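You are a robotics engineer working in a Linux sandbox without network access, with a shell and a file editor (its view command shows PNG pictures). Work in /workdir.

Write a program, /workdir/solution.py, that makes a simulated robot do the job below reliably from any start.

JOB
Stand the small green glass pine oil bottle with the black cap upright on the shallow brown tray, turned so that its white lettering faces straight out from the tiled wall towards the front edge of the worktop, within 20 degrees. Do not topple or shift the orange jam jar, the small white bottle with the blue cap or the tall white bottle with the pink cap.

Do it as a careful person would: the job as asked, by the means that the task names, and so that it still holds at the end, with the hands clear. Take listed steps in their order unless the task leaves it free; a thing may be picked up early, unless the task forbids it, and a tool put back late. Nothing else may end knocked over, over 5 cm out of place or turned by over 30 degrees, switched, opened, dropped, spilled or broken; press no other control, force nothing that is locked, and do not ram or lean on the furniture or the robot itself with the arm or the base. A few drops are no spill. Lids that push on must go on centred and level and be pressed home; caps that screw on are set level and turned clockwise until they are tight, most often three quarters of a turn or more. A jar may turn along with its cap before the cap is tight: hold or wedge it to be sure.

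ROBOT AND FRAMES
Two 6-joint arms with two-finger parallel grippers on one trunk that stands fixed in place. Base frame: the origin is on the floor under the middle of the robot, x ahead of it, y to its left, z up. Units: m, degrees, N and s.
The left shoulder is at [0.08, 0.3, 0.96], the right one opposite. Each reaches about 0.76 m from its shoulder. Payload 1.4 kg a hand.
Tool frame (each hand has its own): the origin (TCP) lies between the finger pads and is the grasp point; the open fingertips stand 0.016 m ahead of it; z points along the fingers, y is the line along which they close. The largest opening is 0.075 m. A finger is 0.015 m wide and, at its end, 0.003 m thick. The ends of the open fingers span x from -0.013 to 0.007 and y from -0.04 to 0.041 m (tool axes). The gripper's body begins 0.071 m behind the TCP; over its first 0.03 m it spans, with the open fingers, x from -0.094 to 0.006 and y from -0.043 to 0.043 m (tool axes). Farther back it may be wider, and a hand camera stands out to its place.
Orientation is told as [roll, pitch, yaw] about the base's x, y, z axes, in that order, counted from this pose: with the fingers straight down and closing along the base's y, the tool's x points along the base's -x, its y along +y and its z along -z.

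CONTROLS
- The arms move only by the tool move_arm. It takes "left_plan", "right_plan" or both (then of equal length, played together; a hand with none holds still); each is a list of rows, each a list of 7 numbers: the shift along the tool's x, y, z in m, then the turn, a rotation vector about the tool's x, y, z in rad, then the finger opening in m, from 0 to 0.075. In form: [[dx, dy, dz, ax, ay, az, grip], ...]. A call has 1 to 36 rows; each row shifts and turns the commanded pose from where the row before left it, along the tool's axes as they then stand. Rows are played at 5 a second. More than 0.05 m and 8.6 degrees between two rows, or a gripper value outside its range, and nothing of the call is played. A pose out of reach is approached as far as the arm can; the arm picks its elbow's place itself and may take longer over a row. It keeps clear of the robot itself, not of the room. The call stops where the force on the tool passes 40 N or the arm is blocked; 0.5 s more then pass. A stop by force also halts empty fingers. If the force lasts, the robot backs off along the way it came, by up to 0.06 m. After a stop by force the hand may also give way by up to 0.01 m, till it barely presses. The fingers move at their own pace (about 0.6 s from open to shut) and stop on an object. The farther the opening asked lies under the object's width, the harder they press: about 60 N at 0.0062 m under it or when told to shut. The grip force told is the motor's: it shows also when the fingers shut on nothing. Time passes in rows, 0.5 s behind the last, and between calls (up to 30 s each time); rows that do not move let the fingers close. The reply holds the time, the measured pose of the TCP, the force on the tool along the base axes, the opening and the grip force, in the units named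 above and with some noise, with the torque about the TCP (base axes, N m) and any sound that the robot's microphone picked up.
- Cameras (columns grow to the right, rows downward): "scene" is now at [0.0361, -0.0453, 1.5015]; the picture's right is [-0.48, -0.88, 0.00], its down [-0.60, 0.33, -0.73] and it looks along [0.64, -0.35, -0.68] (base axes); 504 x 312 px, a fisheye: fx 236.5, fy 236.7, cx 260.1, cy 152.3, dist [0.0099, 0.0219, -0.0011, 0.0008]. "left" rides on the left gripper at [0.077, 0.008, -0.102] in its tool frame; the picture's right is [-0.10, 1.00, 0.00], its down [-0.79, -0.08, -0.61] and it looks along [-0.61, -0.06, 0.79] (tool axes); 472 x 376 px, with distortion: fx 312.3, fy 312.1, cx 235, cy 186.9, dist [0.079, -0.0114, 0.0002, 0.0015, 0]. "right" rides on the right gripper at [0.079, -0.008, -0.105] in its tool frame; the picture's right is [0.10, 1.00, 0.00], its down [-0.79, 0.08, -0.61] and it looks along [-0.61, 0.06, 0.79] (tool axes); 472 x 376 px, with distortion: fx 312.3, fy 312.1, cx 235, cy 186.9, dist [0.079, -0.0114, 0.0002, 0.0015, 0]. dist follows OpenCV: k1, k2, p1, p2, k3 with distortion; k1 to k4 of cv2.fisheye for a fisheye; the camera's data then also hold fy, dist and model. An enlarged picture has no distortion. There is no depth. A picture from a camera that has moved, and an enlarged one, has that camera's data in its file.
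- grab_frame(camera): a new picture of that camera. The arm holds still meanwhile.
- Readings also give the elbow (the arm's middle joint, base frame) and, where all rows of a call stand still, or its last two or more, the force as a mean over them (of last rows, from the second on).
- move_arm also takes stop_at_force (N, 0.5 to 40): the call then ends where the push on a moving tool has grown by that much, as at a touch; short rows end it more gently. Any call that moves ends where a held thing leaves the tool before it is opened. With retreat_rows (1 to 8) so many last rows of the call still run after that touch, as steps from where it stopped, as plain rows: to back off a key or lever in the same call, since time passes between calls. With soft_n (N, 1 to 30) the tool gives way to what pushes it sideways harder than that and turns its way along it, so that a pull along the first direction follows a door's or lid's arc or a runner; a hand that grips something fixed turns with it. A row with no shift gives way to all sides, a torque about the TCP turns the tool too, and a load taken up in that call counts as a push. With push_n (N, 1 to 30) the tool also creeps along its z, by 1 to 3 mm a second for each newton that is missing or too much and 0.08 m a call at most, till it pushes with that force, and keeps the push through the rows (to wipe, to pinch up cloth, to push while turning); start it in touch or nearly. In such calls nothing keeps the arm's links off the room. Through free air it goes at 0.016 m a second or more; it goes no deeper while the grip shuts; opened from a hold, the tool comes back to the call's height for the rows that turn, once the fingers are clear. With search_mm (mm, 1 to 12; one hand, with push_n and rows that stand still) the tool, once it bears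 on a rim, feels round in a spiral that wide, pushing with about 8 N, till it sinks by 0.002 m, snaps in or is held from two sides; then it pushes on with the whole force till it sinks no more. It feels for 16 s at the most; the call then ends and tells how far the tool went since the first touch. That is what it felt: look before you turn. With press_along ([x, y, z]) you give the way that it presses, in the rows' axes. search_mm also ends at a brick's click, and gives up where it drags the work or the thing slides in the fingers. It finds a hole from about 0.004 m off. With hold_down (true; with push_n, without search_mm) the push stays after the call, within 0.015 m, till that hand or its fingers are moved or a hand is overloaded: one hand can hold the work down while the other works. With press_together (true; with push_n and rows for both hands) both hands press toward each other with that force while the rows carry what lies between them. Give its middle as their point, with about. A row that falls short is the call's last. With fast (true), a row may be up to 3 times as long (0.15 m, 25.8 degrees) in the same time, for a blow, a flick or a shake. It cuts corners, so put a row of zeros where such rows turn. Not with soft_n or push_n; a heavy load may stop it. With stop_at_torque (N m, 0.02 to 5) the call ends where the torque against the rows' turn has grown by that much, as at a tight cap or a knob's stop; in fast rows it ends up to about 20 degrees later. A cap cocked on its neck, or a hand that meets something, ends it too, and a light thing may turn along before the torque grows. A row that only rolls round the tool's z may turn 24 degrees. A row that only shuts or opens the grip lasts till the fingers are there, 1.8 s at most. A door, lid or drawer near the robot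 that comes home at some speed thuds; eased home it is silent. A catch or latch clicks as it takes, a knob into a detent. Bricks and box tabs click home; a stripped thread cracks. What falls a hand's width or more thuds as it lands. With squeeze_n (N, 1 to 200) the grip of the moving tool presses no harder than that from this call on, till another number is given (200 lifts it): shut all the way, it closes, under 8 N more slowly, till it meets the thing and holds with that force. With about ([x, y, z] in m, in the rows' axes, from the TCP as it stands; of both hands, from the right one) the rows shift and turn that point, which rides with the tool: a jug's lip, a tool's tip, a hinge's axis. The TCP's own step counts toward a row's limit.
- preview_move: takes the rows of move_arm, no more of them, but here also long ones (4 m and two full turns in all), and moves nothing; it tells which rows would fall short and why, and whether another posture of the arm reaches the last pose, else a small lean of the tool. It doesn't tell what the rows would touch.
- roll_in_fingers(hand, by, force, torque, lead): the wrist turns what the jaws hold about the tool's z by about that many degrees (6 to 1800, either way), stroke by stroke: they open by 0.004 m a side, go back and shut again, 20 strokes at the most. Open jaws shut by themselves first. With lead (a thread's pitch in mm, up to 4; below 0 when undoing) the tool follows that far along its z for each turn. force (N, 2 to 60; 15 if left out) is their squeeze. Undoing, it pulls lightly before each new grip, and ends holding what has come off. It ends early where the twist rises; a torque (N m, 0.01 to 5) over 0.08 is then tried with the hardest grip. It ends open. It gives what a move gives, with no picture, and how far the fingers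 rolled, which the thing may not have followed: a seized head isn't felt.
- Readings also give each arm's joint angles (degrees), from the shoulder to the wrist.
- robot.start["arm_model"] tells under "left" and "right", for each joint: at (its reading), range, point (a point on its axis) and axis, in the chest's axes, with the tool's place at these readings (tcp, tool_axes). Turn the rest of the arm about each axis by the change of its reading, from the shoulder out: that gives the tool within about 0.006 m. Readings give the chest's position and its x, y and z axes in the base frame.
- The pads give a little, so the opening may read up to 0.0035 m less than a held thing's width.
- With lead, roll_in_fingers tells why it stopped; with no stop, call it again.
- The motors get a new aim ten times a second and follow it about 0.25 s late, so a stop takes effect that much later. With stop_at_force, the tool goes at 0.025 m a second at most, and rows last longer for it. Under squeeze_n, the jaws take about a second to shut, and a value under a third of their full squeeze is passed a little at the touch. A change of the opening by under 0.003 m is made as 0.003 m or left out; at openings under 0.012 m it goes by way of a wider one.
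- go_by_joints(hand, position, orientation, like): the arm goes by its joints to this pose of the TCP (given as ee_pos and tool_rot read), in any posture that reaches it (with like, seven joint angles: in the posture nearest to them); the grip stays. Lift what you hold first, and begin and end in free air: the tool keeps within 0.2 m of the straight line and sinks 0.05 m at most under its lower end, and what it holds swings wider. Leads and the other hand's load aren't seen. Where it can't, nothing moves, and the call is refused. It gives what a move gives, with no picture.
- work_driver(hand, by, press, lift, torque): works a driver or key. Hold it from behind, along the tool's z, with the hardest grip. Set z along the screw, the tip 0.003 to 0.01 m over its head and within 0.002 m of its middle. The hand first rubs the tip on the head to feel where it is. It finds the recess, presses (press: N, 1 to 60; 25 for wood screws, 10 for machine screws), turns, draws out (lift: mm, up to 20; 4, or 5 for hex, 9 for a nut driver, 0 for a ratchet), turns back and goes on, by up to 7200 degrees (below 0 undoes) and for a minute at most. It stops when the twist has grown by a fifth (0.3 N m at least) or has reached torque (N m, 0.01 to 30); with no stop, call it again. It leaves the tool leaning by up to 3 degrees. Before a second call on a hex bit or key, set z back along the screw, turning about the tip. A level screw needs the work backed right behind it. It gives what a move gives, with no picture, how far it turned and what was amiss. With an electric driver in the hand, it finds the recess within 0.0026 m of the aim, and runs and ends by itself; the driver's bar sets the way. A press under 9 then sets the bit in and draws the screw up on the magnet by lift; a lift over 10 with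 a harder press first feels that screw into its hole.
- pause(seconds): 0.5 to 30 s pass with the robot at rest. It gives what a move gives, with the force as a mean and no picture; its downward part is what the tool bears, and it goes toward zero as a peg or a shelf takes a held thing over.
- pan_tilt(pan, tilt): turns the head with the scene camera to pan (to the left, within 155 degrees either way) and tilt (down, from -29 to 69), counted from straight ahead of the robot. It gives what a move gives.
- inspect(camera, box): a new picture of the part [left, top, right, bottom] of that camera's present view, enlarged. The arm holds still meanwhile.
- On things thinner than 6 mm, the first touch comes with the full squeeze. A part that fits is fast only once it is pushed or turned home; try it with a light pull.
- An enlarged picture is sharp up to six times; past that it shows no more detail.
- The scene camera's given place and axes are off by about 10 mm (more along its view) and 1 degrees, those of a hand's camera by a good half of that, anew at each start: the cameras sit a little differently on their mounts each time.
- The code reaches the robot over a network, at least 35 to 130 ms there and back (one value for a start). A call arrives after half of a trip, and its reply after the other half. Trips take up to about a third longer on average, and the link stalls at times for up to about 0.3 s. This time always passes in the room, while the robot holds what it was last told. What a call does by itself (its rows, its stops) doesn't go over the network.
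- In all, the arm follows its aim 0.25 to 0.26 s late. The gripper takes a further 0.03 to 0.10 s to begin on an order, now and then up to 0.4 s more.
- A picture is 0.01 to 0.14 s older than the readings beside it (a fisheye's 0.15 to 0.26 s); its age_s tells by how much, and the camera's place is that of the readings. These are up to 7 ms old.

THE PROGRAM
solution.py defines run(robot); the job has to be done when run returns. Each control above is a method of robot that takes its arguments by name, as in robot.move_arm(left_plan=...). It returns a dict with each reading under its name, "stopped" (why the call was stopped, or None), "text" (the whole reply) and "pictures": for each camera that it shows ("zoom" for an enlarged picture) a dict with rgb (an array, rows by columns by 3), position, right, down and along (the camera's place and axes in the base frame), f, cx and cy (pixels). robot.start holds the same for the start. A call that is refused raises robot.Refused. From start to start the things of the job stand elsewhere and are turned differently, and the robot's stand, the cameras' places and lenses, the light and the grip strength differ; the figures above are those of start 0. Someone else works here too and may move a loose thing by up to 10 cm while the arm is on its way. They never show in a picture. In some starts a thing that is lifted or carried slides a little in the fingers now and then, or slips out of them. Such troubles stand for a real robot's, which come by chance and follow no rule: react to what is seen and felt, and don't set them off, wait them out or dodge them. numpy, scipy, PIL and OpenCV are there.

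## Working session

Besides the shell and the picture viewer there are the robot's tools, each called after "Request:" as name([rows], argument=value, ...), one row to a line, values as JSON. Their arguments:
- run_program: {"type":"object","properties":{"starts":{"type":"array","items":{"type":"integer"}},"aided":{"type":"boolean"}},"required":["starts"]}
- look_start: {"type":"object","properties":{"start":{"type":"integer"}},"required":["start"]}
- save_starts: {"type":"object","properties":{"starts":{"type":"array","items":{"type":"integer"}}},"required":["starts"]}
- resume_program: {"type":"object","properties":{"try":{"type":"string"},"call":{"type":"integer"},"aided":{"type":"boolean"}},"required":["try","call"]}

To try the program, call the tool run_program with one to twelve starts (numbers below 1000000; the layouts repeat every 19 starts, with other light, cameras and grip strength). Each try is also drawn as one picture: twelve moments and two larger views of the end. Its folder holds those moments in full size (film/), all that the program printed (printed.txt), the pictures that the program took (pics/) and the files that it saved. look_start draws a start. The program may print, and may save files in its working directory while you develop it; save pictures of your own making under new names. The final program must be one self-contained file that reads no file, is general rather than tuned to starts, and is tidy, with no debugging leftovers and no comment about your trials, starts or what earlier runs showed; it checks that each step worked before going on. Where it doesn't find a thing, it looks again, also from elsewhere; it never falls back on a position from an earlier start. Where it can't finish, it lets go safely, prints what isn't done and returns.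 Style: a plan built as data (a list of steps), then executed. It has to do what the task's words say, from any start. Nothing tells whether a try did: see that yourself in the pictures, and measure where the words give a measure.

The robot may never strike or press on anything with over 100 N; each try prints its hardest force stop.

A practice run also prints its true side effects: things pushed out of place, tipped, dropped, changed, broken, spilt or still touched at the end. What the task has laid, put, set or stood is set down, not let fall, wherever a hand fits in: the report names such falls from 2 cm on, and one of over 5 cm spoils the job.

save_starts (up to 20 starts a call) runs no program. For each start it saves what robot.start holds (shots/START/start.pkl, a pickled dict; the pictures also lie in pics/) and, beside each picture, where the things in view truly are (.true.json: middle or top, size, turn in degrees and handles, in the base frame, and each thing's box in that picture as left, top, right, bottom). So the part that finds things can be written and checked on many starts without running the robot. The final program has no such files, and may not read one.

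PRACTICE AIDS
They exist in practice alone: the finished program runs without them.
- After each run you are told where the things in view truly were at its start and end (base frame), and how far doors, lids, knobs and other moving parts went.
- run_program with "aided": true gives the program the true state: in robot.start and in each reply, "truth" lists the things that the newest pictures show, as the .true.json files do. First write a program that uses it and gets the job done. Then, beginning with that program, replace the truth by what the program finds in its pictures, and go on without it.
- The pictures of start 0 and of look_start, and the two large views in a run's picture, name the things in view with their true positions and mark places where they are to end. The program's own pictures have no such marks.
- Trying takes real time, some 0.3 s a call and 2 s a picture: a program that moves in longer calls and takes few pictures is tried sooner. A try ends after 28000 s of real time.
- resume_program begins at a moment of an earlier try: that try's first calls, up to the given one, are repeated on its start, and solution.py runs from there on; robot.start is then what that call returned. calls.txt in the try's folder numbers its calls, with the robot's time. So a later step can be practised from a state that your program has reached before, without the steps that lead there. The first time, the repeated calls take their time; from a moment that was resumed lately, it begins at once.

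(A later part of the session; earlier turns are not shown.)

```bash
cd /workdir && cat src/d_*.py src/e_*.py
```

```text
# ---------------------------------------------------------------- cameras and arms

WIDE_OPEN = 0.075
FINGERTIPS = np.array([[0.007, -0.039, 0.014], [0.007, 0.039, 0.014]])
FRICTION = np.array([0.18, 0.55, 0.4, 0.4, 0.3, 0.25]) * DEGREE        # by how much each joint trails its aim
MOST_SAG = 2.5 * DEGREE
MID_POSTURE = np.array([0, 50, 60, 0, 90, 0]) * DEGREE
LEVER = np.array([1, 1, 1, 0.2, 0.2, 0.2])                             # weighs turns against shifts
UNKNOWN_ERRORS = np.diag(np.repeat([2 * DEGREE, 0.01, DEGREE], [6, 3, 3]) ** 2)
SIGHTING_NOISE = np.diag(np.repeat([0.002, 0.01], 3) ** 2)


class Camera:
    """Takes enlarged pictures. pose is where it is read to be; correction takes that to where it is."""

    def __init__(self, robot, name):
        picture = robot.start["pictures"][name]
        self.robot, self.name, self.fisheye = robot, name, picture.get("model") == "fisheye"
        self.f, self.centre = picture["f"], np.array([picture["cx"], picture["cy"]])
        self.size = np.array(picture["rgb"].shape[1::-1])
        self.pose, self.correction = camera_pose(picture), np.eye(4)

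    def enlarge(self, middle, half):
        half = np.minimum(half, self.size / 2)
        middle = np.clip(middle, half, self.size - half)
        box = np.rint([middle - half, middle + half]).astype(int).ravel().tolist()
        picture = self.robot.inspect(camera=self.name, box=box)["pictures"]["zoom"]
        return View(picture, self.correction @ camera_pose(picture))

    def look(self):
        return self.enlarge(self.centre, 0.55 * self.f if self.fisheye else self.size / 2)

    def look_at(self, point, radius):
        x, y, z, _ = inv(self.correction @ self.pose) @ [*point, 1]
        angle = min(np.arctan2(np.hypot(x, y), z), 1.5)
        offset = (angle if self.fisheye else np.tan(angle)) * unit(np.array([x, y]))
        return self.enlarge(self.centre + self.f * offset, self.f * radius / norm([x, y, z]))


def between(start, goal, parts):
    return moved(start, np.multiply.outer(parts, difference(goal, start)))


def shares(start, goal, pace):
    """Even parts of a move, from 0 to 1, such that no step shifts by more than pace or turns by three times that."""
    change = difference(goal, start)
    return np.linspace(0, 1, int(max(norm(change[:3]), norm(change[3:]) / 3) / pace) + 2)


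def felt_at(jacobian, lever):
    """The same motions as they show at the end of a lever."""
    return np.vstack([jacobian[:3] + np.cross(jacobian[3:].T, lever).T, jacobian[3:]])


class Arm:
    """An arm with soft joints. Poses in and out are true ones, as the head camera sees them."""

    def __init__(self, robot, hand):
        start, model = robot.start, robot.start["arm_model"][hand]
        real = norm(model["axis"], axis=1) > 0.5
        chest = frame(start["chest position"], np.transpose(start["chest axes"]))
        self.robot, self.hand, self.camera = robot, hand, Camera(robot, hand)
        self.pivots = apply(chest, np.array(model["point"])[real])
        self.axes = unit(np.array(model["axis"])[real]) @ turn_of(chest).T
        self.home = np.array(model["at"])[real] * DEGREE
        self.home_tool = chest @ frame(model["tcp"], spin(unspin(np.transpose(model["tool_axes"]))))
        self.limits = (np.array(model["range"])[real] + [6, -6]) * DEGREE
        self.limits[2, 0] = 40 * DEGREE   # with a straighter elbow the arm sways
        self.head = frame(start["pictures"]["scene"]["position"])
        self.joints, self.sag, self.grip = self.home, np.zeros(6), WIDE_OPEN
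        self.aim = self.read = self.read_pose(start)
        self.told_mount = self.mount = inv(self.aim) @ self.camera.pose
        self.forget()
        self.note(start)

    def forget(self):
        self.errors, self.doubt = np.zeros(12), UNKNOWN_ERRORS   # of the six joints and of the head camera's pose
        self.correct()

    def read_pose(self, reply):
        turn = Rotation.from_euler("xyz", reply[f"{self.hand}_tool_rot"], degrees=True).as_matrix()
        return frame(reply[f"{self.hand}_ee_pos"], turn @ pointing(0, 0))

    def note(self, reply):
        self.read, self.width = self.read_pose(reply), reply[f"{self.hand}_width"]
        self.joints = self.joints_for(self.read, self.joints, (-np.pi, np.pi))
        self.correct()

    def correct(self):
        self.drift = moved(self.head, self.errors[6:]) @ inv(self.head)
        self.tool = self.true_pose(self.joints)
        self.camera.pose = self.read @ self.told_mount
        self.camera.correction = self.tool @ self.mount @ inv(self.camera.pose)

    def chain(self, joints):
        """The tool's pose at these joint angles, and its Jacobian."""
        link, pivots, axes = np.eye(4), [], []
        for pivot, axis, angle in zip(self.pivots, self.axes, np.moveaxis(joints - self.home, -1, 0)):
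            turn = spin(np.multiply.outer(angle, axis))
            link = link @ frame(pivot - turn @ pivot, turn)
            pivots.append(place_of(link) + turn_of(link) @ pivot)
            axes.append(turn_of(link) @ axis)
        tool = link @ self.home_tool
        return tool, np.moveaxis(np.concatenate([np.cross(axes, place_of(tool) - pivots), axes], -1), 0, -1)

    def true_pose(self, joints):
        return self.drift @ self.chain(joints + self.errors[:6])[0]

    def joints_for(self, goal, joints, limits):
        """The joint angles within the limits that come nearest to a pose."""
        low, high = limits
        for _ in range(40):
            tool, jacobian = self.chain(joints)
            pull = np.swapaxes(jacobian, -1, -2) * LEVER ** 2
            urge = (pull @ difference(goal, tool)[..., None])[..., 0]
            pinned = np.where(urge > 0, joints >= high, joints <= low)
            damping = np.eye(6) * np.where(pinned, 1e3, 2e-4)[..., None]
            step = (inv(pull @ jacobian + damping) @ urge[..., None])[..., 0]
            step /= np.maximum(3 * abs(step).max(-1, keepdims=True), 1)
            before, joints = joints, np.clip(joints + step, low, high)
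            if abs(joints - before).max() < 1e-4:
                break
        return joints

    def readings_for(self, goal, near):
        offsets = self.errors[:6]
        return self.joints_for(inv(self.drift) @ goal, near + offsets, self.limits.T + offsets) - offsets

    def strain(self, goal):
        """A cost for poses near or beyond the limits of the arm's reach, as they truly lie or as they are read."""
        costs = []
        for pose, offsets in ((goal, 0), (inv(self.drift) @ goal, self.errors[:6])):
            low, high = self.limits.T + offsets
            joints = self.joints_for(pose, MID_POSTURE, (low, high))
            margin = np.minimum(joints - low, high - joints).min(-1)
            shortfall = norm(LEVER * difference(pose, self.chain(joints)[0]), axis=-1)
            costs.append(20 * ramp(margin, 20 * DEGREE, 0) ** 2 + 10000 * shortfall)
        return np.maximum(*costs)

    def learn(self, known, fit):
        """Correct the readings by a thing that the head has placed and the hand has seen.

        Gives the seen pose, corrected; or None, and learns nothing, if the thing can't be where it was.
        """
        tool, jacobian = self.chain(self.joints + self.errors[:6])
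        effect = np.hstack([felt_at(jacobian, place_of(known) - place_of(tool)),
                            felt_at(np.eye(6), place_of(known) - place_of(self.head))])
        spread = effect @ self.doubt @ effect.T + inv(fit.certainty / 4 + 1e-3 * np.eye(6)) + SIGHTING_NOISE
        surprise = difference(known, fit.pose)
        if surprise[:3] @ inv(spread[:3, :3] + 0.004 ** 2 * np.eye(3)) @ surprise[:3] > 16:
            return None
        gain, before = self.doubt @ effect.T @ inv(spread), self.tool
        self.errors, self.doubt = self.errors + gain @ surprise, self.doubt - gain @ effect @ self.doubt
        self.correct()
        return self.tool @ inv(before) @ fit.pose

    def play(self, aims, **options):
        """Send the arm's aim through these poses and wait for it to settle."""
        corners = [self.aim, *aims, aims[-1], aims[-1]]
        legs = [between(a, b, shares(a, b, 0.045)[1:]) for a, b in zip(corners, corners[1:])]
        aims = np.concatenate([[self.aim], *legs])
        steps = inv(aims[:-1]) @ aims[1:]
        rows = np.c_[place_of(steps), unspin(turn_of(steps)), np.full(len(steps), self.grip)].tolist()
        for first in range(0, len(rows), 36):
            reply = self.robot.move_arm(**{f"{self.hand}_plan": rows[first:first + 36]}, **options)
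            self.aim = aims[min(first + 36, len(rows))]
            self.note(reply)
            if reply["stopped"] or "out of reach" in reply["text"]:
                self.aim, self.sag = self.read, np.zeros(6)
                raise Trouble(f"the {self.hand} arm was stopped: {reply['stopped'] or 'out of reach'}")

    def set_grip(self, width, **options):
        self.grip = width
        self.play([self.aim], **options)

    def move(self, goal, pace=0.035):
        """Go straight to a pose, aiming ahead by the joints' sag and friction."""
        time = shares(self.tool, goal, pace / 1.5)
        eased = time ** 2 * (3 - 2 * time)
        joints = self.readings_for(between(self.tool, goal, eased), self.joints)
        ways = np.clip(np.gradient(joints, eased, axis=0) / (0.3 * DEGREE), -1, 1)
        self.play(self.chain(joints + self.sag + FRICTION * ways)[0])
        sag = self.sag + joints[-1] - self.joints
        self.sag = sag / max(abs(sag).max() / MOST_SAG, 1)

    def miss(self, goal):
        return norm(LEVER * difference(goal, self.tool))

    def reach(self, goal, within, pace=0.02):
        """Move to a pose and make up for what the arm falls short."""
        for _ in range(4):
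            self.move(goal, pace)
            if self.miss(goal) < within:
                return
        if self.miss(goal) > within + 0.008:
            raise Trouble(f"the {self.hand} hand stays {self.miss(goal):.3f} m from where it is sent")


# ---------------------------------------------------------------- choosing a grasp and a way

GRIPPER = np.array([  # balls that hold it at its working opening: x, y, z and radius in the tool's frame
    (-0.003, -0.030, 0.008, 0.006), (-0.003, 0.030, 0.008, 0.006),
    (-0.012, -0.031, -0.022, 0.011), (-0.012, 0.031, -0.022, 0.011),
    (-0.030, -0.028, -0.055, 0.019), (-0.030, 0.028, -0.055, 0.019),
    (-0.085, -0.030, -0.080, 0.030), (-0.085, 0.030, -0.080, 0.030),
    (-0.025, 0, -0.095, 0.045), (-0.070, 0, -0.095, 0.045), (-0.040, 0, -0.170, 0.050),
    (0.076, -0.012, -0.104, 0.02), (0.076, 0.012, -0.104, 0.02)])
BODY = np.array([(0, 0, 0.0185, RADIUS), (0, 0, 0.05, RADIUS), (0, 0, 0.082, 0.011)])
GRASPS = (  # height on the bottle, tilt of the fingers in degrees, cost
    (0.036, 45, 1), (0.036, 50, 0), (0.038, 55, 0), (0.042, 58, 1), (0.047, 61, 3), (0.052, 64, 7))
LYING_GRASPS = ((0.046, 45), (0.052, 52))   # from the cap's end, so that the camera is on top once the bottle stands
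DEPTH_STANDING, DEPTH_LYING = 0.003, -0.005   # of the grasp point beyond the bottle's axis
APPROACH = (0.15, 0.085, 0.045, 0)      # back from the grasp
CLIMB_STANDING, CLIMB_LYING = 0.24, 0.8   # how steeply the hand comes down to it
RETREAT = (0.06, 0.035)
TRUNK_RADIUS = 0.2
LIFT, CARRY_STEP = 0.034, 0.02
HOPELESS = 150


def crowding(gap, room):
    return np.maximum(1 - gap.min(-1) / room, 0) ** 3


class Scene(NamedTuple):
    tray: np.ndarray
    facing: float            # bearing that points out of the wall
    neighbours: dict         # name: place
    bottle: Fit = None

    @property
    def level(self):
        return self.tray[2, 3]

    def agrees_with(self, other):
        return all(norm(place_of(a) - place_of(b)) < 0.015
                   for a, b in ((self.tray, other.tray), (self.bottle.pose, other.bottle.pose)))

    def beyond(self, points, half_sides):
        """How far points lie outside a rectangle round the tray's middle."""
        return (abs(((points - place_of(self.tray)) @ turn_of(self.tray))[..., :2]) - half_sides).max(-1)

    def ground(self, point):
        return self.level + TRAY_FLOOR * (self.beyond(point, TRAY_INSIDE) < 0)

    def over_rim(self, foot):
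        return (self.beyond(foot, TRAY_INSIDE) > -RADIUS - 0.008) & (self.beyond(foot, TRAY_OUTSIDE) < RADIUS + 0.012)

    def settled(self, view, pose):
        """A bottle pose, slid along the line of sight till it stands or lies on the worktop or the tray."""
        axis, height = (UP, 0) if stands(pose) else (unit(pose[:3, 2] * [1, 1, 0]), RADIUS)
        ground = self.ground(view.on_level(place_of(pose), self.level + height))
        return frame(view.on_level(place_of(pose), ground + height), turn_of(aligned(pose, axis)))

    def risk(self, pose, balls, lowest=0.01):
        """A cost for bringing these balls near the trunk or a neighbour, or within lowest of the worktop or the rim."""
        points, radii = apply(pose, balls[:, :3]), balls[:, 3]
        heights = points[..., 2] - self.level
        cost = 40 * crowding(norm(points[..., :2], axis=-1) - TRUNK_RADIUS - radii, 0.03)
        if lowest:
            beside_rim = np.maximum(abs(self.beyond(points, TRAY_OUTSIDE - 0.004)) - 0.004, 0)
            rim = np.hypot(beside_rim, np.maximum(heights - TRAY_RIM, 0))
            cost = cost + 30 * crowding(np.minimum(heights, rim) - radii, lowest)
        for name, place in self.neighbours.items():
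            aside = norm(points[..., :2] - place, axis=-1)
            gaps = np.min([np.maximum(aside - radius, heights - height) for radius, height in NEIGHBOURS[name].bulk], 0)
            cost = cost + NEIGHBOURS[name].care * crowding(gaps - radii, 0.032)
        return cost

    def faults(self):
        """What is still amiss with the bottle."""
        pose = self.bottle.pose
        checks = (("upright", stands(pose)),
                  ("on the tray", self.beyond(place_of(pose), TRAY_INSIDE) < 0.004 - RADIUS),
                  ("facing out from the wall",
                   self.bottle.lettering > LEGIBLE and abs(wrap(bearing(pose[:3, 0]) - self.facing)) < 13 * DEGREE))
        return [f"the bottle is not {what}" for what, good in checks if not good]


class Choice(NamedTuple):
    cost: float
    arm: Arm
    grasp: np.ndarray        # the tool's pose on the bottle
    goal: np.ndarray         # the pose in which the bottle is to rest


def approaching(bottle, grasp, back):
    climb = np.where(stands(bottle), CLIMB_STANDING, CLIMB_LYING)
    return drawn_back(bottle @ grasp, back, back * climb[..., None])


def taking_cost(scene, arm, bottle, grasp):
    risks = [scene.risk(approaching(bottle, grasp, back), GRIPPER) for back in APPROACH]
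    return arm.strain(bottle @ grasp) + np.max(risks, 0)


def leaving_cost(scene, arm, bottle, grasp):
    risks = [scene.risk(tool, GRIPPER) for tool in (bottle @ grasp, drawn_back(bottle @ grasp, *RETREAT))]
    return arm.strain(bottle @ grasp) + np.max(risks, 0) + scene.risk(bottle, BODY, 0)


def best_goals(scene, arm, grasp, sides):
    """For a grasp from each of these sides: the least cost of standing the bottle on the tray, and its pose there."""
    angles = np.arange(0, 360, 5) * DEGREE
    spots = apply(scene.tray, grid(np.linspace(-0.05, 0.05, 11), (0,), (TRAY_FLOOR,)))
    goals = frame(spots[:, None], yawed(scene.facing + angles))
    cost = leaving_cost(scene, arm, goals, grasp)
    cost += 30 * crowding(-scene.beyond(spots, TRAY_INSIDE - RADIUS)[:, None, None], 0.025)
    cost += 20 * norm(spots - place_of(scene.tray), axis=1)[:, None]
    askew = abs(wrap(angles - sides[:, None])) / DEGREE
    askew_cost = np.where(askew < 11, askew ** 2 / 10, 30 + askew / 4)   # more than a little takes another round
    total = (cost + askew_cost[:, None]).reshape(len(sides), -1)
    return total.min(1), goals.reshape(-1, 4, 4)[total.argmin(1)] @ frame(turn=yawed(-sides))


def placing_choices(scene, arm):
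    """For each way to hold the standing bottle, the best side to take it from and the best place on the tray."""
    angles = np.arange(0, 360, 5) * DEGREE
    sides = frame(turn=yawed(angles))
    for height, tilt, cost in GRASPS:
        grasp = frame((DEPTH_STANDING, 0, height), pointing(0, tilt * DEGREE))
        take = cost + taking_cost(scene, arm, scene.bottle.pose @ sides, grasp)
        if take.min() < HOPELESS:
            leave, goals = best_goals(scene, arm, grasp, angles)
            best = (take + leave).argmin()
            yield Choice(take[best] + leave[best], arm, sides[best] @ grasp, goals[best])


def righting_choices(scene, arm):
    """For each way to hold the lying bottle, the best place near by to stand it."""
    bottle = scene.bottle.pose
    side = frame(turn=yawed(bearing(-bottle[2, :3])))   # turns its x downwards
    shifts = grid(*[np.linspace(-0.06, 0.06, 7)] * 2, (0,))
    spots = apply(bottle, 0.045 * UP) + shifts
    spots[:, 2] = scene.ground(spots)
    goals = frame(spots[:, None], yawed(np.arange(0, 360, 10) * DEGREE))
    cost = 200 * norm(shifts, axis=1) + HOPELESS * scene.over_rim(spots)
    for height, tilt in LYING_GRASPS:
        grasp = frame((DEPTH_LYING, 0, height), pointing(np.pi, -tilt * DEGREE))
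        take = taking_cost(scene, arm, bottle @ side, grasp)
        if take < HOPELESS:
            leave = cost[:, None] + leaving_cost(scene, arm, goals, grasp)
            yield Choice(take + leave.min(), arm, side @ grasp, goals.reshape(-1, 4, 4)[leave.argmin()] @ inv(side))


def choices(scene, arm):
    return (placing_choices if stands(scene.bottle.pose) else righting_choices)(scene, arm)


def carrying_way(scene, arm, held, goal):
    """Bottle poses, a short step apart, along the safest low arc from where it is held to a goal."""
    parts = np.linspace(0, 1, 49)
    straight = between(arm.tool, goal @ inv(held), parts)
    bends = grid(np.linspace(-0.08, 0.08, 9), np.linspace(-0.08, 0.08, 9), (0,))
    tools = frame(place_of(straight) + 4 * (parts * (1 - parts))[:, None] * bends[:, None], turn_of(straight))
    probes = tools[:, 4:-4:4]
    lengths = norm(np.diff(place_of(tools), axis=1), axis=2).sum(1)
    cost = (arm.strain(probes) + scene.risk(probes, GRIPPER) + scene.risk(probes @ held, BODY)).mean(1) + 20 * lengths
    if cost.min() > HOPELESS / 3:
        raise Trouble("there is no clear way to carry the bottle")
    stops = [arm.tool @ held]
    for pose in tools[cost.argmin(), :-2] @ held:
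        if norm(LEVER * difference(pose, stops[-1])) > CARRY_STEP:
            stops.append(pose)
    return stops[1:] + [goal]
```

```bash
cd /workdir && cat src/f_*.py; cat dev_footer.py
```

```text
# ---------------------------------------------------------------- the job

HEAD_POSES = ((0, 42), (30, 42), (-30, 42), (0, 58), (0, 28))
WORKTOP_LEVELS = np.arange(0.7, 1.15, 0.04)
TRAVEL_HEIGHT = 0.23
OPENING = 0.058
SQUEEZE = 25
BODY_WIDTH = (0.030, 0.041)
HIGHEST_HOLD, CAP_HEIGHT = 0.059, 0.08
ROUNDS = 9


class Job:
    """The steps of the job. Each checks its outcome and raises Trouble if it has not worked."""

    def __init__(self, robot):
        self.robot, self.head = robot, Camera(robot, "scene")
        self.arms = [Arm(robot, hand) for hand in ("left", "right")]
        self.arm = None       # the arm that is out of its parking place
        self.scene = self.choice = self.head_pose = None
        self.levels = WORKTOP_LEVELS
        self.confirmed = False    # whether the last two looks round have shown the same
        self.bottle = None    # the bottle's pose as the hand camera last saw it
        self.held = None      # its pose in the tool's frame while it is held

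    # -- seeing

    def turn_head(self, pan, tilt):
        self.robot.pan_tilt(pan=pan, tilt=tilt)
        view = self.head.look()
        self.head.pose = frame(view.eye, view.axes)
        return view

    def fit_tray(self, camera, guess):
        lean = 0.01 if camera is self.head else 0.07
        view = camera.look_at(place_of(guess), 0.15)
        for start in guess @ frame(turn=yawed([0, np.pi / 2])):
            fit = fit_outline(view, TRAY, start, (0.05, 0.05, 0.05, lean, lean, 0.2))
            if fit.quality > 0.47:
                return aligned(fit.pose, UP)
        return None

    def find_tray(self, camera, view):
        for guess in guess_trays(view, self.levels)[:3]:
            tray = self.fit_tray(camera, guess)
            if tray is not None:
                return tray
        return None

    def find_bottle(self, camera, view):
        scene, lean, fits = self.scene, 0.02 if camera is self.head else 0.07, []
        for turns in (STANDING, LYING):
            for guess in guess_bottles(view, place_of(scene.tray), np.geomspace(0.6, 1.6, 8), turns)[:3]:
                middle = view.on_level(apply(guess, 0.03 * UP)[0], scene.level + 0.03)
                close = camera.look_at(middle + 0.01 * UP, 0.1)
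                for ways in (STANDING, LYING):
                    fit = fit_bottle(close, guess_bottles(close, middle, (0.92, 1, 1.08), ways)[:1], 0.05, lean, 0.15)
                    if fit and abs(fit.pose[2, 3] - scene.level) < 0.05:
                        fits.append(fit._replace(pose=scene.settled(close, fit.pose)))
                best = max(fits, key=lambda fit: fit.likeness + 0.05 * stands(fit.pose), default=None)
                if best and best.likeness > 0.7:
                    return best
        return max(fits, key=lambda fit: fit.likeness + 0.05 * stands(fit.pose), default=None)

    def find_neighbours(self, view):
        places = {name: find_neighbour(view, looks, place_of(self.scene.tray)) for name, looks in NEIGHBOURS.items()}
        return {name: place for name, place in places.items() if place is not None}

    def take_in(self, camera, view):
        """Add to the scene what a view shows of the things that are still missing."""
        if self.scene is None:
            tray = self.find_tray(camera, view)
            if tray is None:
                return
            self.scene, self.levels = Scene(tray, wall_normal(view), {}), [tray[2, 3]]
        self.scene = self.scene._replace(bottle=self.scene.bottle or self.find_bottle(camera, view),
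                                         neighbours=self.find_neighbours(view) | self.scene.neighbours)

    def missing(self):
        return "tray" if self.scene is None else "bottle" if self.scene.bottle is None else None

    def search(self, arm):
        """Look over the worktop from a raised hand, first towards the middle."""
        self.arm = arm
        if self.scene:
            self.check_camera()
            self.sight_tray(bearing(place_of(self.scene.tray) - arm.pivots[0]))
        place = place_of(arm.home_tool) + [0.08, 0, 0]
        for heading in np.sign(place[1]) * np.array([-65, -45, -20, 10]) * DEGREE:
            self.travel(self.aloft(frame(place, pointing(heading, 35 * DEGREE))))
            self.take_in(arm.camera, arm.camera.look())
            if not self.missing():
                break
        self.park()

    def survey(self):
        """Find the things afresh: from the head, and from the hands what the head doesn't see."""
        before, self.scene = None if self.missing() else self.scene, None
        for head_pose in HEAD_POSES:
            if self.scene is None:
                self.head_pose = head_pose
            self.take_in(self.head, self.turn_head(*head_pose))
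            if not self.missing() and len(self.scene.neighbours) == len(NEIGHBOURS):
                break
        for arm in self.free_arms():
            if self.missing():
                self.search(arm)
        if self.missing():
            raise Trouble(f"the {self.missing()} is not to be seen")
        self.confirmed = before is not None and self.scene.agrees_with(before)
        self.bottle = self.scene.bottle.pose

    def check_tray(self):
        """See from the head that the tray has not gone elsewhere."""
        view, known = self.turn_head(*self.head_pose), self.scene.tray
        for guess in [known, *guess_trays(view, [self.scene.level])[:2]]:
            tray = self.fit_tray(self.head, guess)
            if tray is None:
                continue
            tray = frame(view.on_level(place_of(tray), self.scene.level), turn_of(tray))
            if norm(place_of(tray) - place_of(known)) > 0.012:
                self.scene = self.scene._replace(tray=tray)
                raise Trouble("the tray has moved")
            break
        return view

    def check_scene(self):
        for name, place in self.find_neighbours(self.check_tray()).items():
            if norm(place - self.scene.neighbours.get(name, place)) > 0.03 and not self.confirmed:
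                raise Trouble(f"the {name} seems to have moved")

    # -- moving the empty hand

    def free_arms(self):
        return [self.arm] if self.arm else self.arms

    def aloft(self, tool):
        level = self.scene.level if self.scene else self.arm.home_tool[2, 3] - 0.1
        return raised(tool, max(level + TRAVEL_HEIGHT - tool[2, 3], 0))

    def travel(self, goal):
        for pose in (self.aloft(self.arm.tool), self.aloft(goal), goal):
            if self.arm.miss(pose) > 0.015:
                self.arm.move(pose)

    def park(self):
        arm = self.arm
        self.travel(arm.true_pose(arm.home))
        arm.forget()
        self.arm = None

    # -- the steps

    def choose(self):
        options = [choice for arm in self.free_arms() for choice in choices(self.scene, arm)]
        self.choice = min(options, key=lambda choice: choice.cost, default=None)
        if self.choice is None or self.choice.cost > HOPELESS:
            raise Trouble("no hand can get at the bottle and the tray safely")
        self.arm = self.choice.arm

    def refine_choice(self):
        """Choose again with the corrected readings, but stay on this side of the bottle."""
        before = self.choice
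        self.choose()
        if norm(difference(self.choice.grasp, before.grasp)[3:]) > 25 * DEGREE:
            self.choice = before

    def check_camera(self):
        """Find where the hand camera sits by the fingertips, seen against the light wall."""
        arm = self.arm
        if arm.mount is not arm.told_mount:
            return
        arm.set_grip(WIDE_OPEN)
        place = (place_of(self.scene.tray) + place_of(arm.home_tool)) / 2
        for turn, tilt in ((0, 60), (-20, 68), (20, 68)):
            axes = pointing(self.scene.facing + (180 + turn) * DEGREE, tilt * DEGREE)
            self.travel(self.aloft(frame(place, axes)))
            eye = locate_camera(arm.camera.look(), apply(arm.tool, FINGERTIPS))
            if eye is not None:
                arm.mount = frame(apply(inv(arm.tool), eye)[0], turn_of(arm.mount))
                arm.correct()
                return
        print("The fingertips don't show clearly; the hand camera's place is taken as told.")

    def sight_goal(self):
        """See the tray from the hand, turned much as it will be when it stands the bottle there."""
        self.sight_tray(bearing((self.choice.goal @ self.choice.grasp)[:3, 2]))

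    def sight_tray(self, heading):
        """Correct the arm's readings by the tray, seen from the hand along about this heading."""
        arm, tray = self.arm, self.scene.tray
        turns = np.arange(-180, 180, 15) * DEGREE
        lookouts = drawn_back(frame(place_of(tray), pointing(heading + turns, 32 * DEGREE)), 0.22, 0.17)
        cost = arm.strain(lookouts) + self.scene.risk(lookouts, GRIPPER) + 5 * abs(turns)
        for lookout in lookouts[np.argsort(cost)[:3]]:
            self.travel(lookout)
            view = arm.camera.look()
            guesses = [view.eye + norm(place_of(tray) - view.eye) * unit(place_of(guess) - view.eye)
                       for guess in guess_trays(view, [self.scene.level])[:2]]
            starts = frame(np.array([place_of(tray), *guesses]), turn_of(tray))
            fits = [fit_outline(view, TRAY, start, (0.04, 0.04, 0.04, 0.07, 0.07, 0.1)) for start in starts]
            fit = max(fits, key=lambda fit: fit.quality)
            if fit.quality > 0.42:
                if arm.learn(tray, fit) is None:
                    raise Trouble("the tray has moved")
                return
        raise Trouble("the hand camera doesn't find the tray")

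    def sight_bottle(self):
        arm, known = self.arm, self.scene.bottle.pose
        middle = apply(self.bottle, 0.045 * UP)[0]
        view = arm.camera.look_at(middle, 0.1)
        guesses = guess_bottles(view, middle, (0.85, 0.92, 1, 1.08, 1.17), (turn_of(known),))
        fit = fit_bottle(view, [self.bottle, *guesses[:1]], 0.02, 0.07)
        if fit and norm(fit.pose[:2, 3] - self.bottle[:2, 3]) > 0.028 and not self.confirmed:
            raise Trouble("the bottle seems to have moved")
        seen = fit and arm.learn(aligned(frame(place_of(known), turn_of(fit.pose)), known[:3, 2]), fit)
        if seen is None:
            raise Trouble("the bottle is no longer where it was")
        self.bottle = frame(place_of(seen) + 0.036 * (seen[:3, 2] - known[:3, 2]), turn_of(known))

    def grasp_pose(self, back=0.0):
        return approaching(self.bottle, self.choice.grasp, back)

    def hover(self, back):
        self.arm.grip = OPENING
        self.travel(self.grasp_pose(back))
        self.sight_bottle()

    def close_in(self, back):
        self.refine_choice()
        self.arm.reach(self.grasp_pose(back), 0.008)
        self.sight_bottle()

    def straddle(self):
        self.refine_choice()
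        for _ in range(3):
            self.arm.reach(self.grasp_pose(), 0.004, 0.01)
            self.sight_bottle()
            if norm(place_of(self.grasp_pose()) - place_of(self.arm.tool)) < 0.004:
                return
        if self.arm.miss(self.grasp_pose()) > 0.01:
            raise Trouble("the fingers don't get round the bottle")

    def grip(self):
        arm = self.arm
        arm.set_grip(0.0, squeeze_n=8)
        self.held = inv(arm.tool) @ self.bottle
        self.check_width()
        arm.set_grip(0.0, squeeze_n=SQUEEZE)
        self.check_hold()

    def check_width(self):
        if not BODY_WIDTH[0] < self.arm.width < BODY_WIDTH[1]:
            raise Trouble(f"the fingers stand at {self.arm.width:.3f} m, not on the bottle's body")

    def check_hold(self):
        """See how the bottle now sits in the fingers."""
        arm = self.arm
        self.check_width()
        expected = arm.tool @ self.held
        starts = expected @ frame(np.outer((0, -0.012, 0.012), UP))
        fit = fit_bottle(arm.camera.look(), starts, 0.008, 0.004) or fit_bottle(arm.camera.look(), starts, 0.015, 0.15)
        if fit is None:
            raise Trouble("the bottle doesn't show between the fingers")
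        tilted = fit.pose[:3, 2] @ expected[:3, 2] < np.cos(8 * DEGREE)
        seen = aligned(frame(place_of(fit.pose), turn_of(expected)), (fit.pose if tilted else expected)[:3, 2])
        self.held = inv(arm.tool) @ seen
        if inv(self.held)[2, 3] > HIGHEST_HOLD and self.scene.beyond(place_of(expected), TRAY_INSIDE) > -RADIUS:
            raise Trouble("the bottle has slid too far down in the fingers")

    def bring(self, bottle, within):
        self.arm.reach(bottle @ inv(self.held), within, 0.015)
        self.check_hold()

    def lift(self):
        self.bring(drawn_back(self.grasp_pose(), 0.02, LIFT) @ inv(self.choice.grasp), 0.006)

    def carry(self):
        for pose in carrying_way(self.scene, self.arm, self.held, raised(self.choice.goal, LIFT - TRAY_FLOOR)):
            self.bring(pose, 0.01)

    def foot_height(self):
        bottle = self.arm.tool @ self.held
        return min(apply(bottle, BOTTLE[0][0])[:, 2]) - self.scene.ground(place_of(bottle))

    def lower(self):
        self.bring(raised(self.choice.goal, 0.014), 0.004)

    def touch_down(self):
        """Sink in short steps till the hand comes no lower."""
        arm, stalls = self.arm, 0
        for _ in range(20):
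            before = arm.tool[2, 3]
            arm.move(raised(arm.tool, -0.004), 0.004)
            stalls = stalls + 1 if before - arm.tool[2, 3] < 0.0015 else 0
            if stalls >= (2 if self.foot_height() < 0.008 else 4):
                return
        raise Trouble("the bottle finds no footing")

    def let_go(self):
        self.held = None
        self.arm.set_grip(OPENING)
        if self.arm.width < OPENING - 0.01:
            raise Trouble("the fingers don't open")

    def withdraw(self):
        self.arm.move(drawn_back(self.arm.tool, *RETREAT), 0.015)
        self.park()

    def put_aside(self):
        """Stand the held bottle on the nearest flat place."""
        arm, scene = self.arm, self.scene
        if arm.width < BODY_WIDTH[0]:
            self.held = inv(arm.tool) @ frame(place_of(arm.tool) - CAP_HEIGHT * UP, turn_of(arm.tool @ self.held))
        if scene.over_rim(place_of(arm.tool @ self.held)):
            arm.reach(raised(arm.tool, np.clip(0.025 - self.foot_height(), 0.001, 0.022)), 0.006)
            shifts = grid(*[np.linspace(-0.06, 0.06, 13)] * 2, (0,))
            tools = frame(shifts) @ arm.tool
            cost = arm.strain(tools) + scene.risk(tools, GRIPPER) + scene.risk(tools @ self.held, BODY, 0)
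            cost += HOPELESS * scene.over_rim(place_of(tools @ self.held)) + 300 * norm(shifts, axis=1)
            arm.reach(tools[cost.argmin()], 0.005, 0.01)
        self.touch_down()

    def recover(self):
        """Set down what is held, let go and park, as far as each of these works."""
        if self.arm:
            holding = self.held is not None and self.arm.width > 0.012
            for action in [self.put_aside] * holding + [self.let_go, self.withdraw]:
                try:
                    action()
                except (Trouble, self.robot.Refused) as trouble:
                    print(f"While getting clear: {trouble}.")


class Step(NamedTuple):
    name: str
    action: Callable
    arguments: tuple = ()


PLAN = [
    Step("choose a hand", Job.choose),
    Step("check the hand camera", Job.check_camera),
    Step("sight the tray", Job.sight_goal),
    Step("choose the side", Job.choose),
    Step("hover before the bottle", Job.hover, (APPROACH[0],)),
    Step("close in", Job.close_in, (APPROACH[1],)),
    Step("line up", Job.close_in, (APPROACH[2],)),
    Step("bring the fingers round the bottle", Job.straddle),
    Step("grip", Job.grip),
    Step("lift", Job.lift),
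    Step("see that nothing has moved", Job.check_scene),
    Step("carry the bottle over the tray and turn it", Job.carry),
    Step("see that the tray is still there", Job.check_tray),
    Step("lower", Job.lower),
    Step("set the bottle down", Job.touch_down),
    Step("let go", Job.let_go),
    Step("withdraw", Job.withdraw),
]


def run(robot):
    job = Job(robot)
    for rounds_left in reversed(range(ROUNDS + 1)):
        doing = "look round"
        try:
            job.survey()
            undone = job.scene.faults()
            if not undone:
                print("Done: the bottle stands on the tray with its lettering facing out from the wall.")
                return
            for doing, action, arguments in PLAN if rounds_left else ():
                action(job, *arguments)
        except (Trouble, LinAlgError, robot.Refused) as trouble:
            undone = [f"could not {doing}: {trouble}"]
            print(f"Could not {doing}: {trouble}.")
            job.recover()
    print(f"Not done: {'; '.join(undone)}.")


# ================= dev logging (not part of the final program)
import pickle as _pk, time as _tm, traceback as _tb
_log = open("log.txt", "w"); _rec = []; _S = dict(truth={}, clock=0, step="", n=0)
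def _p(*a): print(*a, file=_log, flush=True)
def _mm(v): return (np.asarray(v) * 1000).round().astype(int).tolist()
def _dg(v): return np.degrees(v).round(1).tolist()
class _Robot:
    def __init__(s, r): s.r = r; s.start = r.start; s.Refused = r.Refused
    def __getattr__(s, n):
        def f(**k):
            rep = getattr(s.r, n)(**k); _S["n"] += 1
            _S["clock"] = rep.get("clock", _S["clock"])
            for t in rep.get("truth", []): _S["truth"][t["name"]] = t
            if n == "inspect": _S["pic"] = rep["pictures"]["zoom"]
            if rep.get("stopped") or "out of reach" in rep["text"]: _p("   !!", rep.get("stopped"), [l for l in rep["text"].split("\n") if "out of reach" in l])
            if n == "move_arm":
                _S["last"] = rep
                _S["snd"] = [l for l in rep["text"].split("\n") if "sound" in l.lower() or "heard" in l.lower()]
                if _S["snd"]: _p("   sound", _S["snd"])
            return rep
        return f
def _bt():
    t = _S["truth"].get("pine oil bottle")
    y = _S["truth"].get("finds tray")
    return "" if not t else f"B {_mm(t['centre'])} yaw {t['yaw']} tilt {t['tilt']}" + ("" if not y else f" T {_mm(y['centre'])[:2]}")
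_move = Arm.move
def _m(s, goal, *a, **k):
    try: _move(s, goal, *a, **k)
    finally:
        d = difference(s.tool, goal)
        _p(f"   #{_S['n']} t{_S['clock']} mv", _mm(place_of(s.tool)), "err", _mm(d[:3]), _dg(d[3:]), "sag", _dg(s.sag), "w", s.width, _bt(), "q", np.degrees(s.joints).round().astype(int).tolist(), "aim", _mm(place_of(s.aim)), "read", _mm(place_of(s.read)), "F", _S["last"][s.hand + "_force"], *([] if abs(np.delete(_S["last"][s.hand + "_joint angles"], 2) - np.degrees(s.joints)).max() < 1 else ["JOINTS DIFFER", _S["last"][s.hand + "_joint angles"]]))
Arm.move = _m
_learn = Arm.learn
def _l(s, known, fit):
    d = difference(known, fit.pose); r = _learn(s, known, fit)
    _p("   learn", _mm(d[:3]), _dg(d[3:]), "left", None if r is None else (_mm(difference(known, r)[:3]), _dg(difference(known, r)[3:])), "dq", _dg(s.errors[:6]), _mm(s.errors[6:9]), "q", round(fit.quality, 2))
    return r
Arm.learn = _l
_enl = Camera.enlarge
def _e(s, m, h):
    v = _enl(s, m, h); pic = dict(_S["pic"]); pic["rgb"] = cv2.imencode(".png", pic["rgb"])[1]
    v.rec = dict(step=_S["step"], cam=s.name, pic=pic, pose=frame(v.eye, v.axes), truth=dict(_S["truth"]), n=_S["n"], fits=[], tool=_S["job"].arm.tool if _S["job"].arm else None); _rec.append(v.rec)
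    return v
Camera.enlarge = _e
_fb = fit_bottle
def fit_bottle(view, starts, *a, **k):
    starts = list(starts); t = _tm.time(); f = _fb(view, starts, *a, **k)
    view.rec["fits"].append((starts, a, f and tuple(f)))
    _p(f"   pic{len(_rec) - 1} fit", f and (_mm(place_of(f.pose)), "axis", f.pose[:3, 2].round(2).tolist(), "dir", _dg(bearing(f.pose[:3, 0])), round(float(f.quality), 2), round(float(f.lettering), 2)), round(_tm.time() - t, 1), _bt())
    return f
def _wrap(fn, name):
    def g(job, *a):
        _S["step"] = name; _S["job"] = job; t = _tm.time(); _p("==", name, a, f"#{_S['n']}")
        try:
            return fn(job, *a)
        except Trouble as e: _p("   TROUBLE", e); raise
        finally:
            if name == "survey" and not job.missing():
                sc = job.scene; _p("   tray", _mm(place_of(sc.tray)), _dg(bearing(sc.tray[:3, 0])), "facing", _dg(sc.facing), {k[:4]: _mm(v) for k, v in sc.neighbours.items()}, "bottle", _mm(place_of(sc.bottle.pose)), sc.faults())
            if "camera" in name: _p("   mount", _mm(place_of(job.arm.mount) - place_of(job.arm.told_mount)))
    return g
_cho = Job.choose
def _c2(job):
    t = _tm.time(); _cho(job); c = job.choice
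    _p("   choice", round(float(c.cost), 1), c.arm.hand, "tilt", _dg(np.arccos(-c.grasp[2, 2])), "head", _dg(bearing((job.bottle @ c.grasp)[:3, 2])), _dg(bearing((c.goal @ c.grasp)[:3, 2])), "goal", _mm(place_of(c.goal)), c.goal[:3, 2].round(1).tolist(), _dg(bearing(c.goal[:3, 0])), "elbow", _dg(c.arm.readings_for(job.bottle @ c.grasp, MID_POSTURE)[2]), round(_tm.time() - t, 1))
Job.choose = _c2
PLAN = [s._replace(action=_c2) if s.action is _cho else s for s in PLAN]
_fo = Job.fit_tray
def _f2(job, cam, g):
    r = _fo(job, cam, g); _p(f"   pic{len(_rec) - 1} tray fit", r is not None and _mm(place_of(r))); return r
Job.fit_tray = _f2
_fn = find_neighbour
def find_neighbour(v, n, a):
    r = _fn(v, n, a)
    if _S["step"] != "survey": _p("   neighbour", n.marks[0][0], r is not None and _mm(r))
    return r
_ch = Job.check_hold
def _c(job):
    try: _ch(job)
    finally:
        if job.held is not None:
            d = inv(job.held); _p("   held tcp", _mm(place_of(d) - place_of(job.choice.grasp) * [1, 1, 0]), "turn", _dg(unspin(turn_of(d) @ turn_of(job.choice.grasp).T)), "foot", _mm(job.foot_height()), "w", job.arm.width)
Job.check_hold = _c
PLAN = [s._replace(action=_wrap(s.action, s.name)) for s in PLAN]
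Job.survey = _wrap(Job.survey, "survey"); Job.recover = _wrap(Job.recover, "recover")
_run = run
def run(robot):
    t = _tm.time()
    try: _run(_Robot(robot))
    except Exception: _p(_tb.format_exc()); raise
    finally: _p("END", _S["clock"], _S["n"], round(_tm.time() - t), _bt()); _pk.dump(_rec, open("rec.pkl", "wb"))
```

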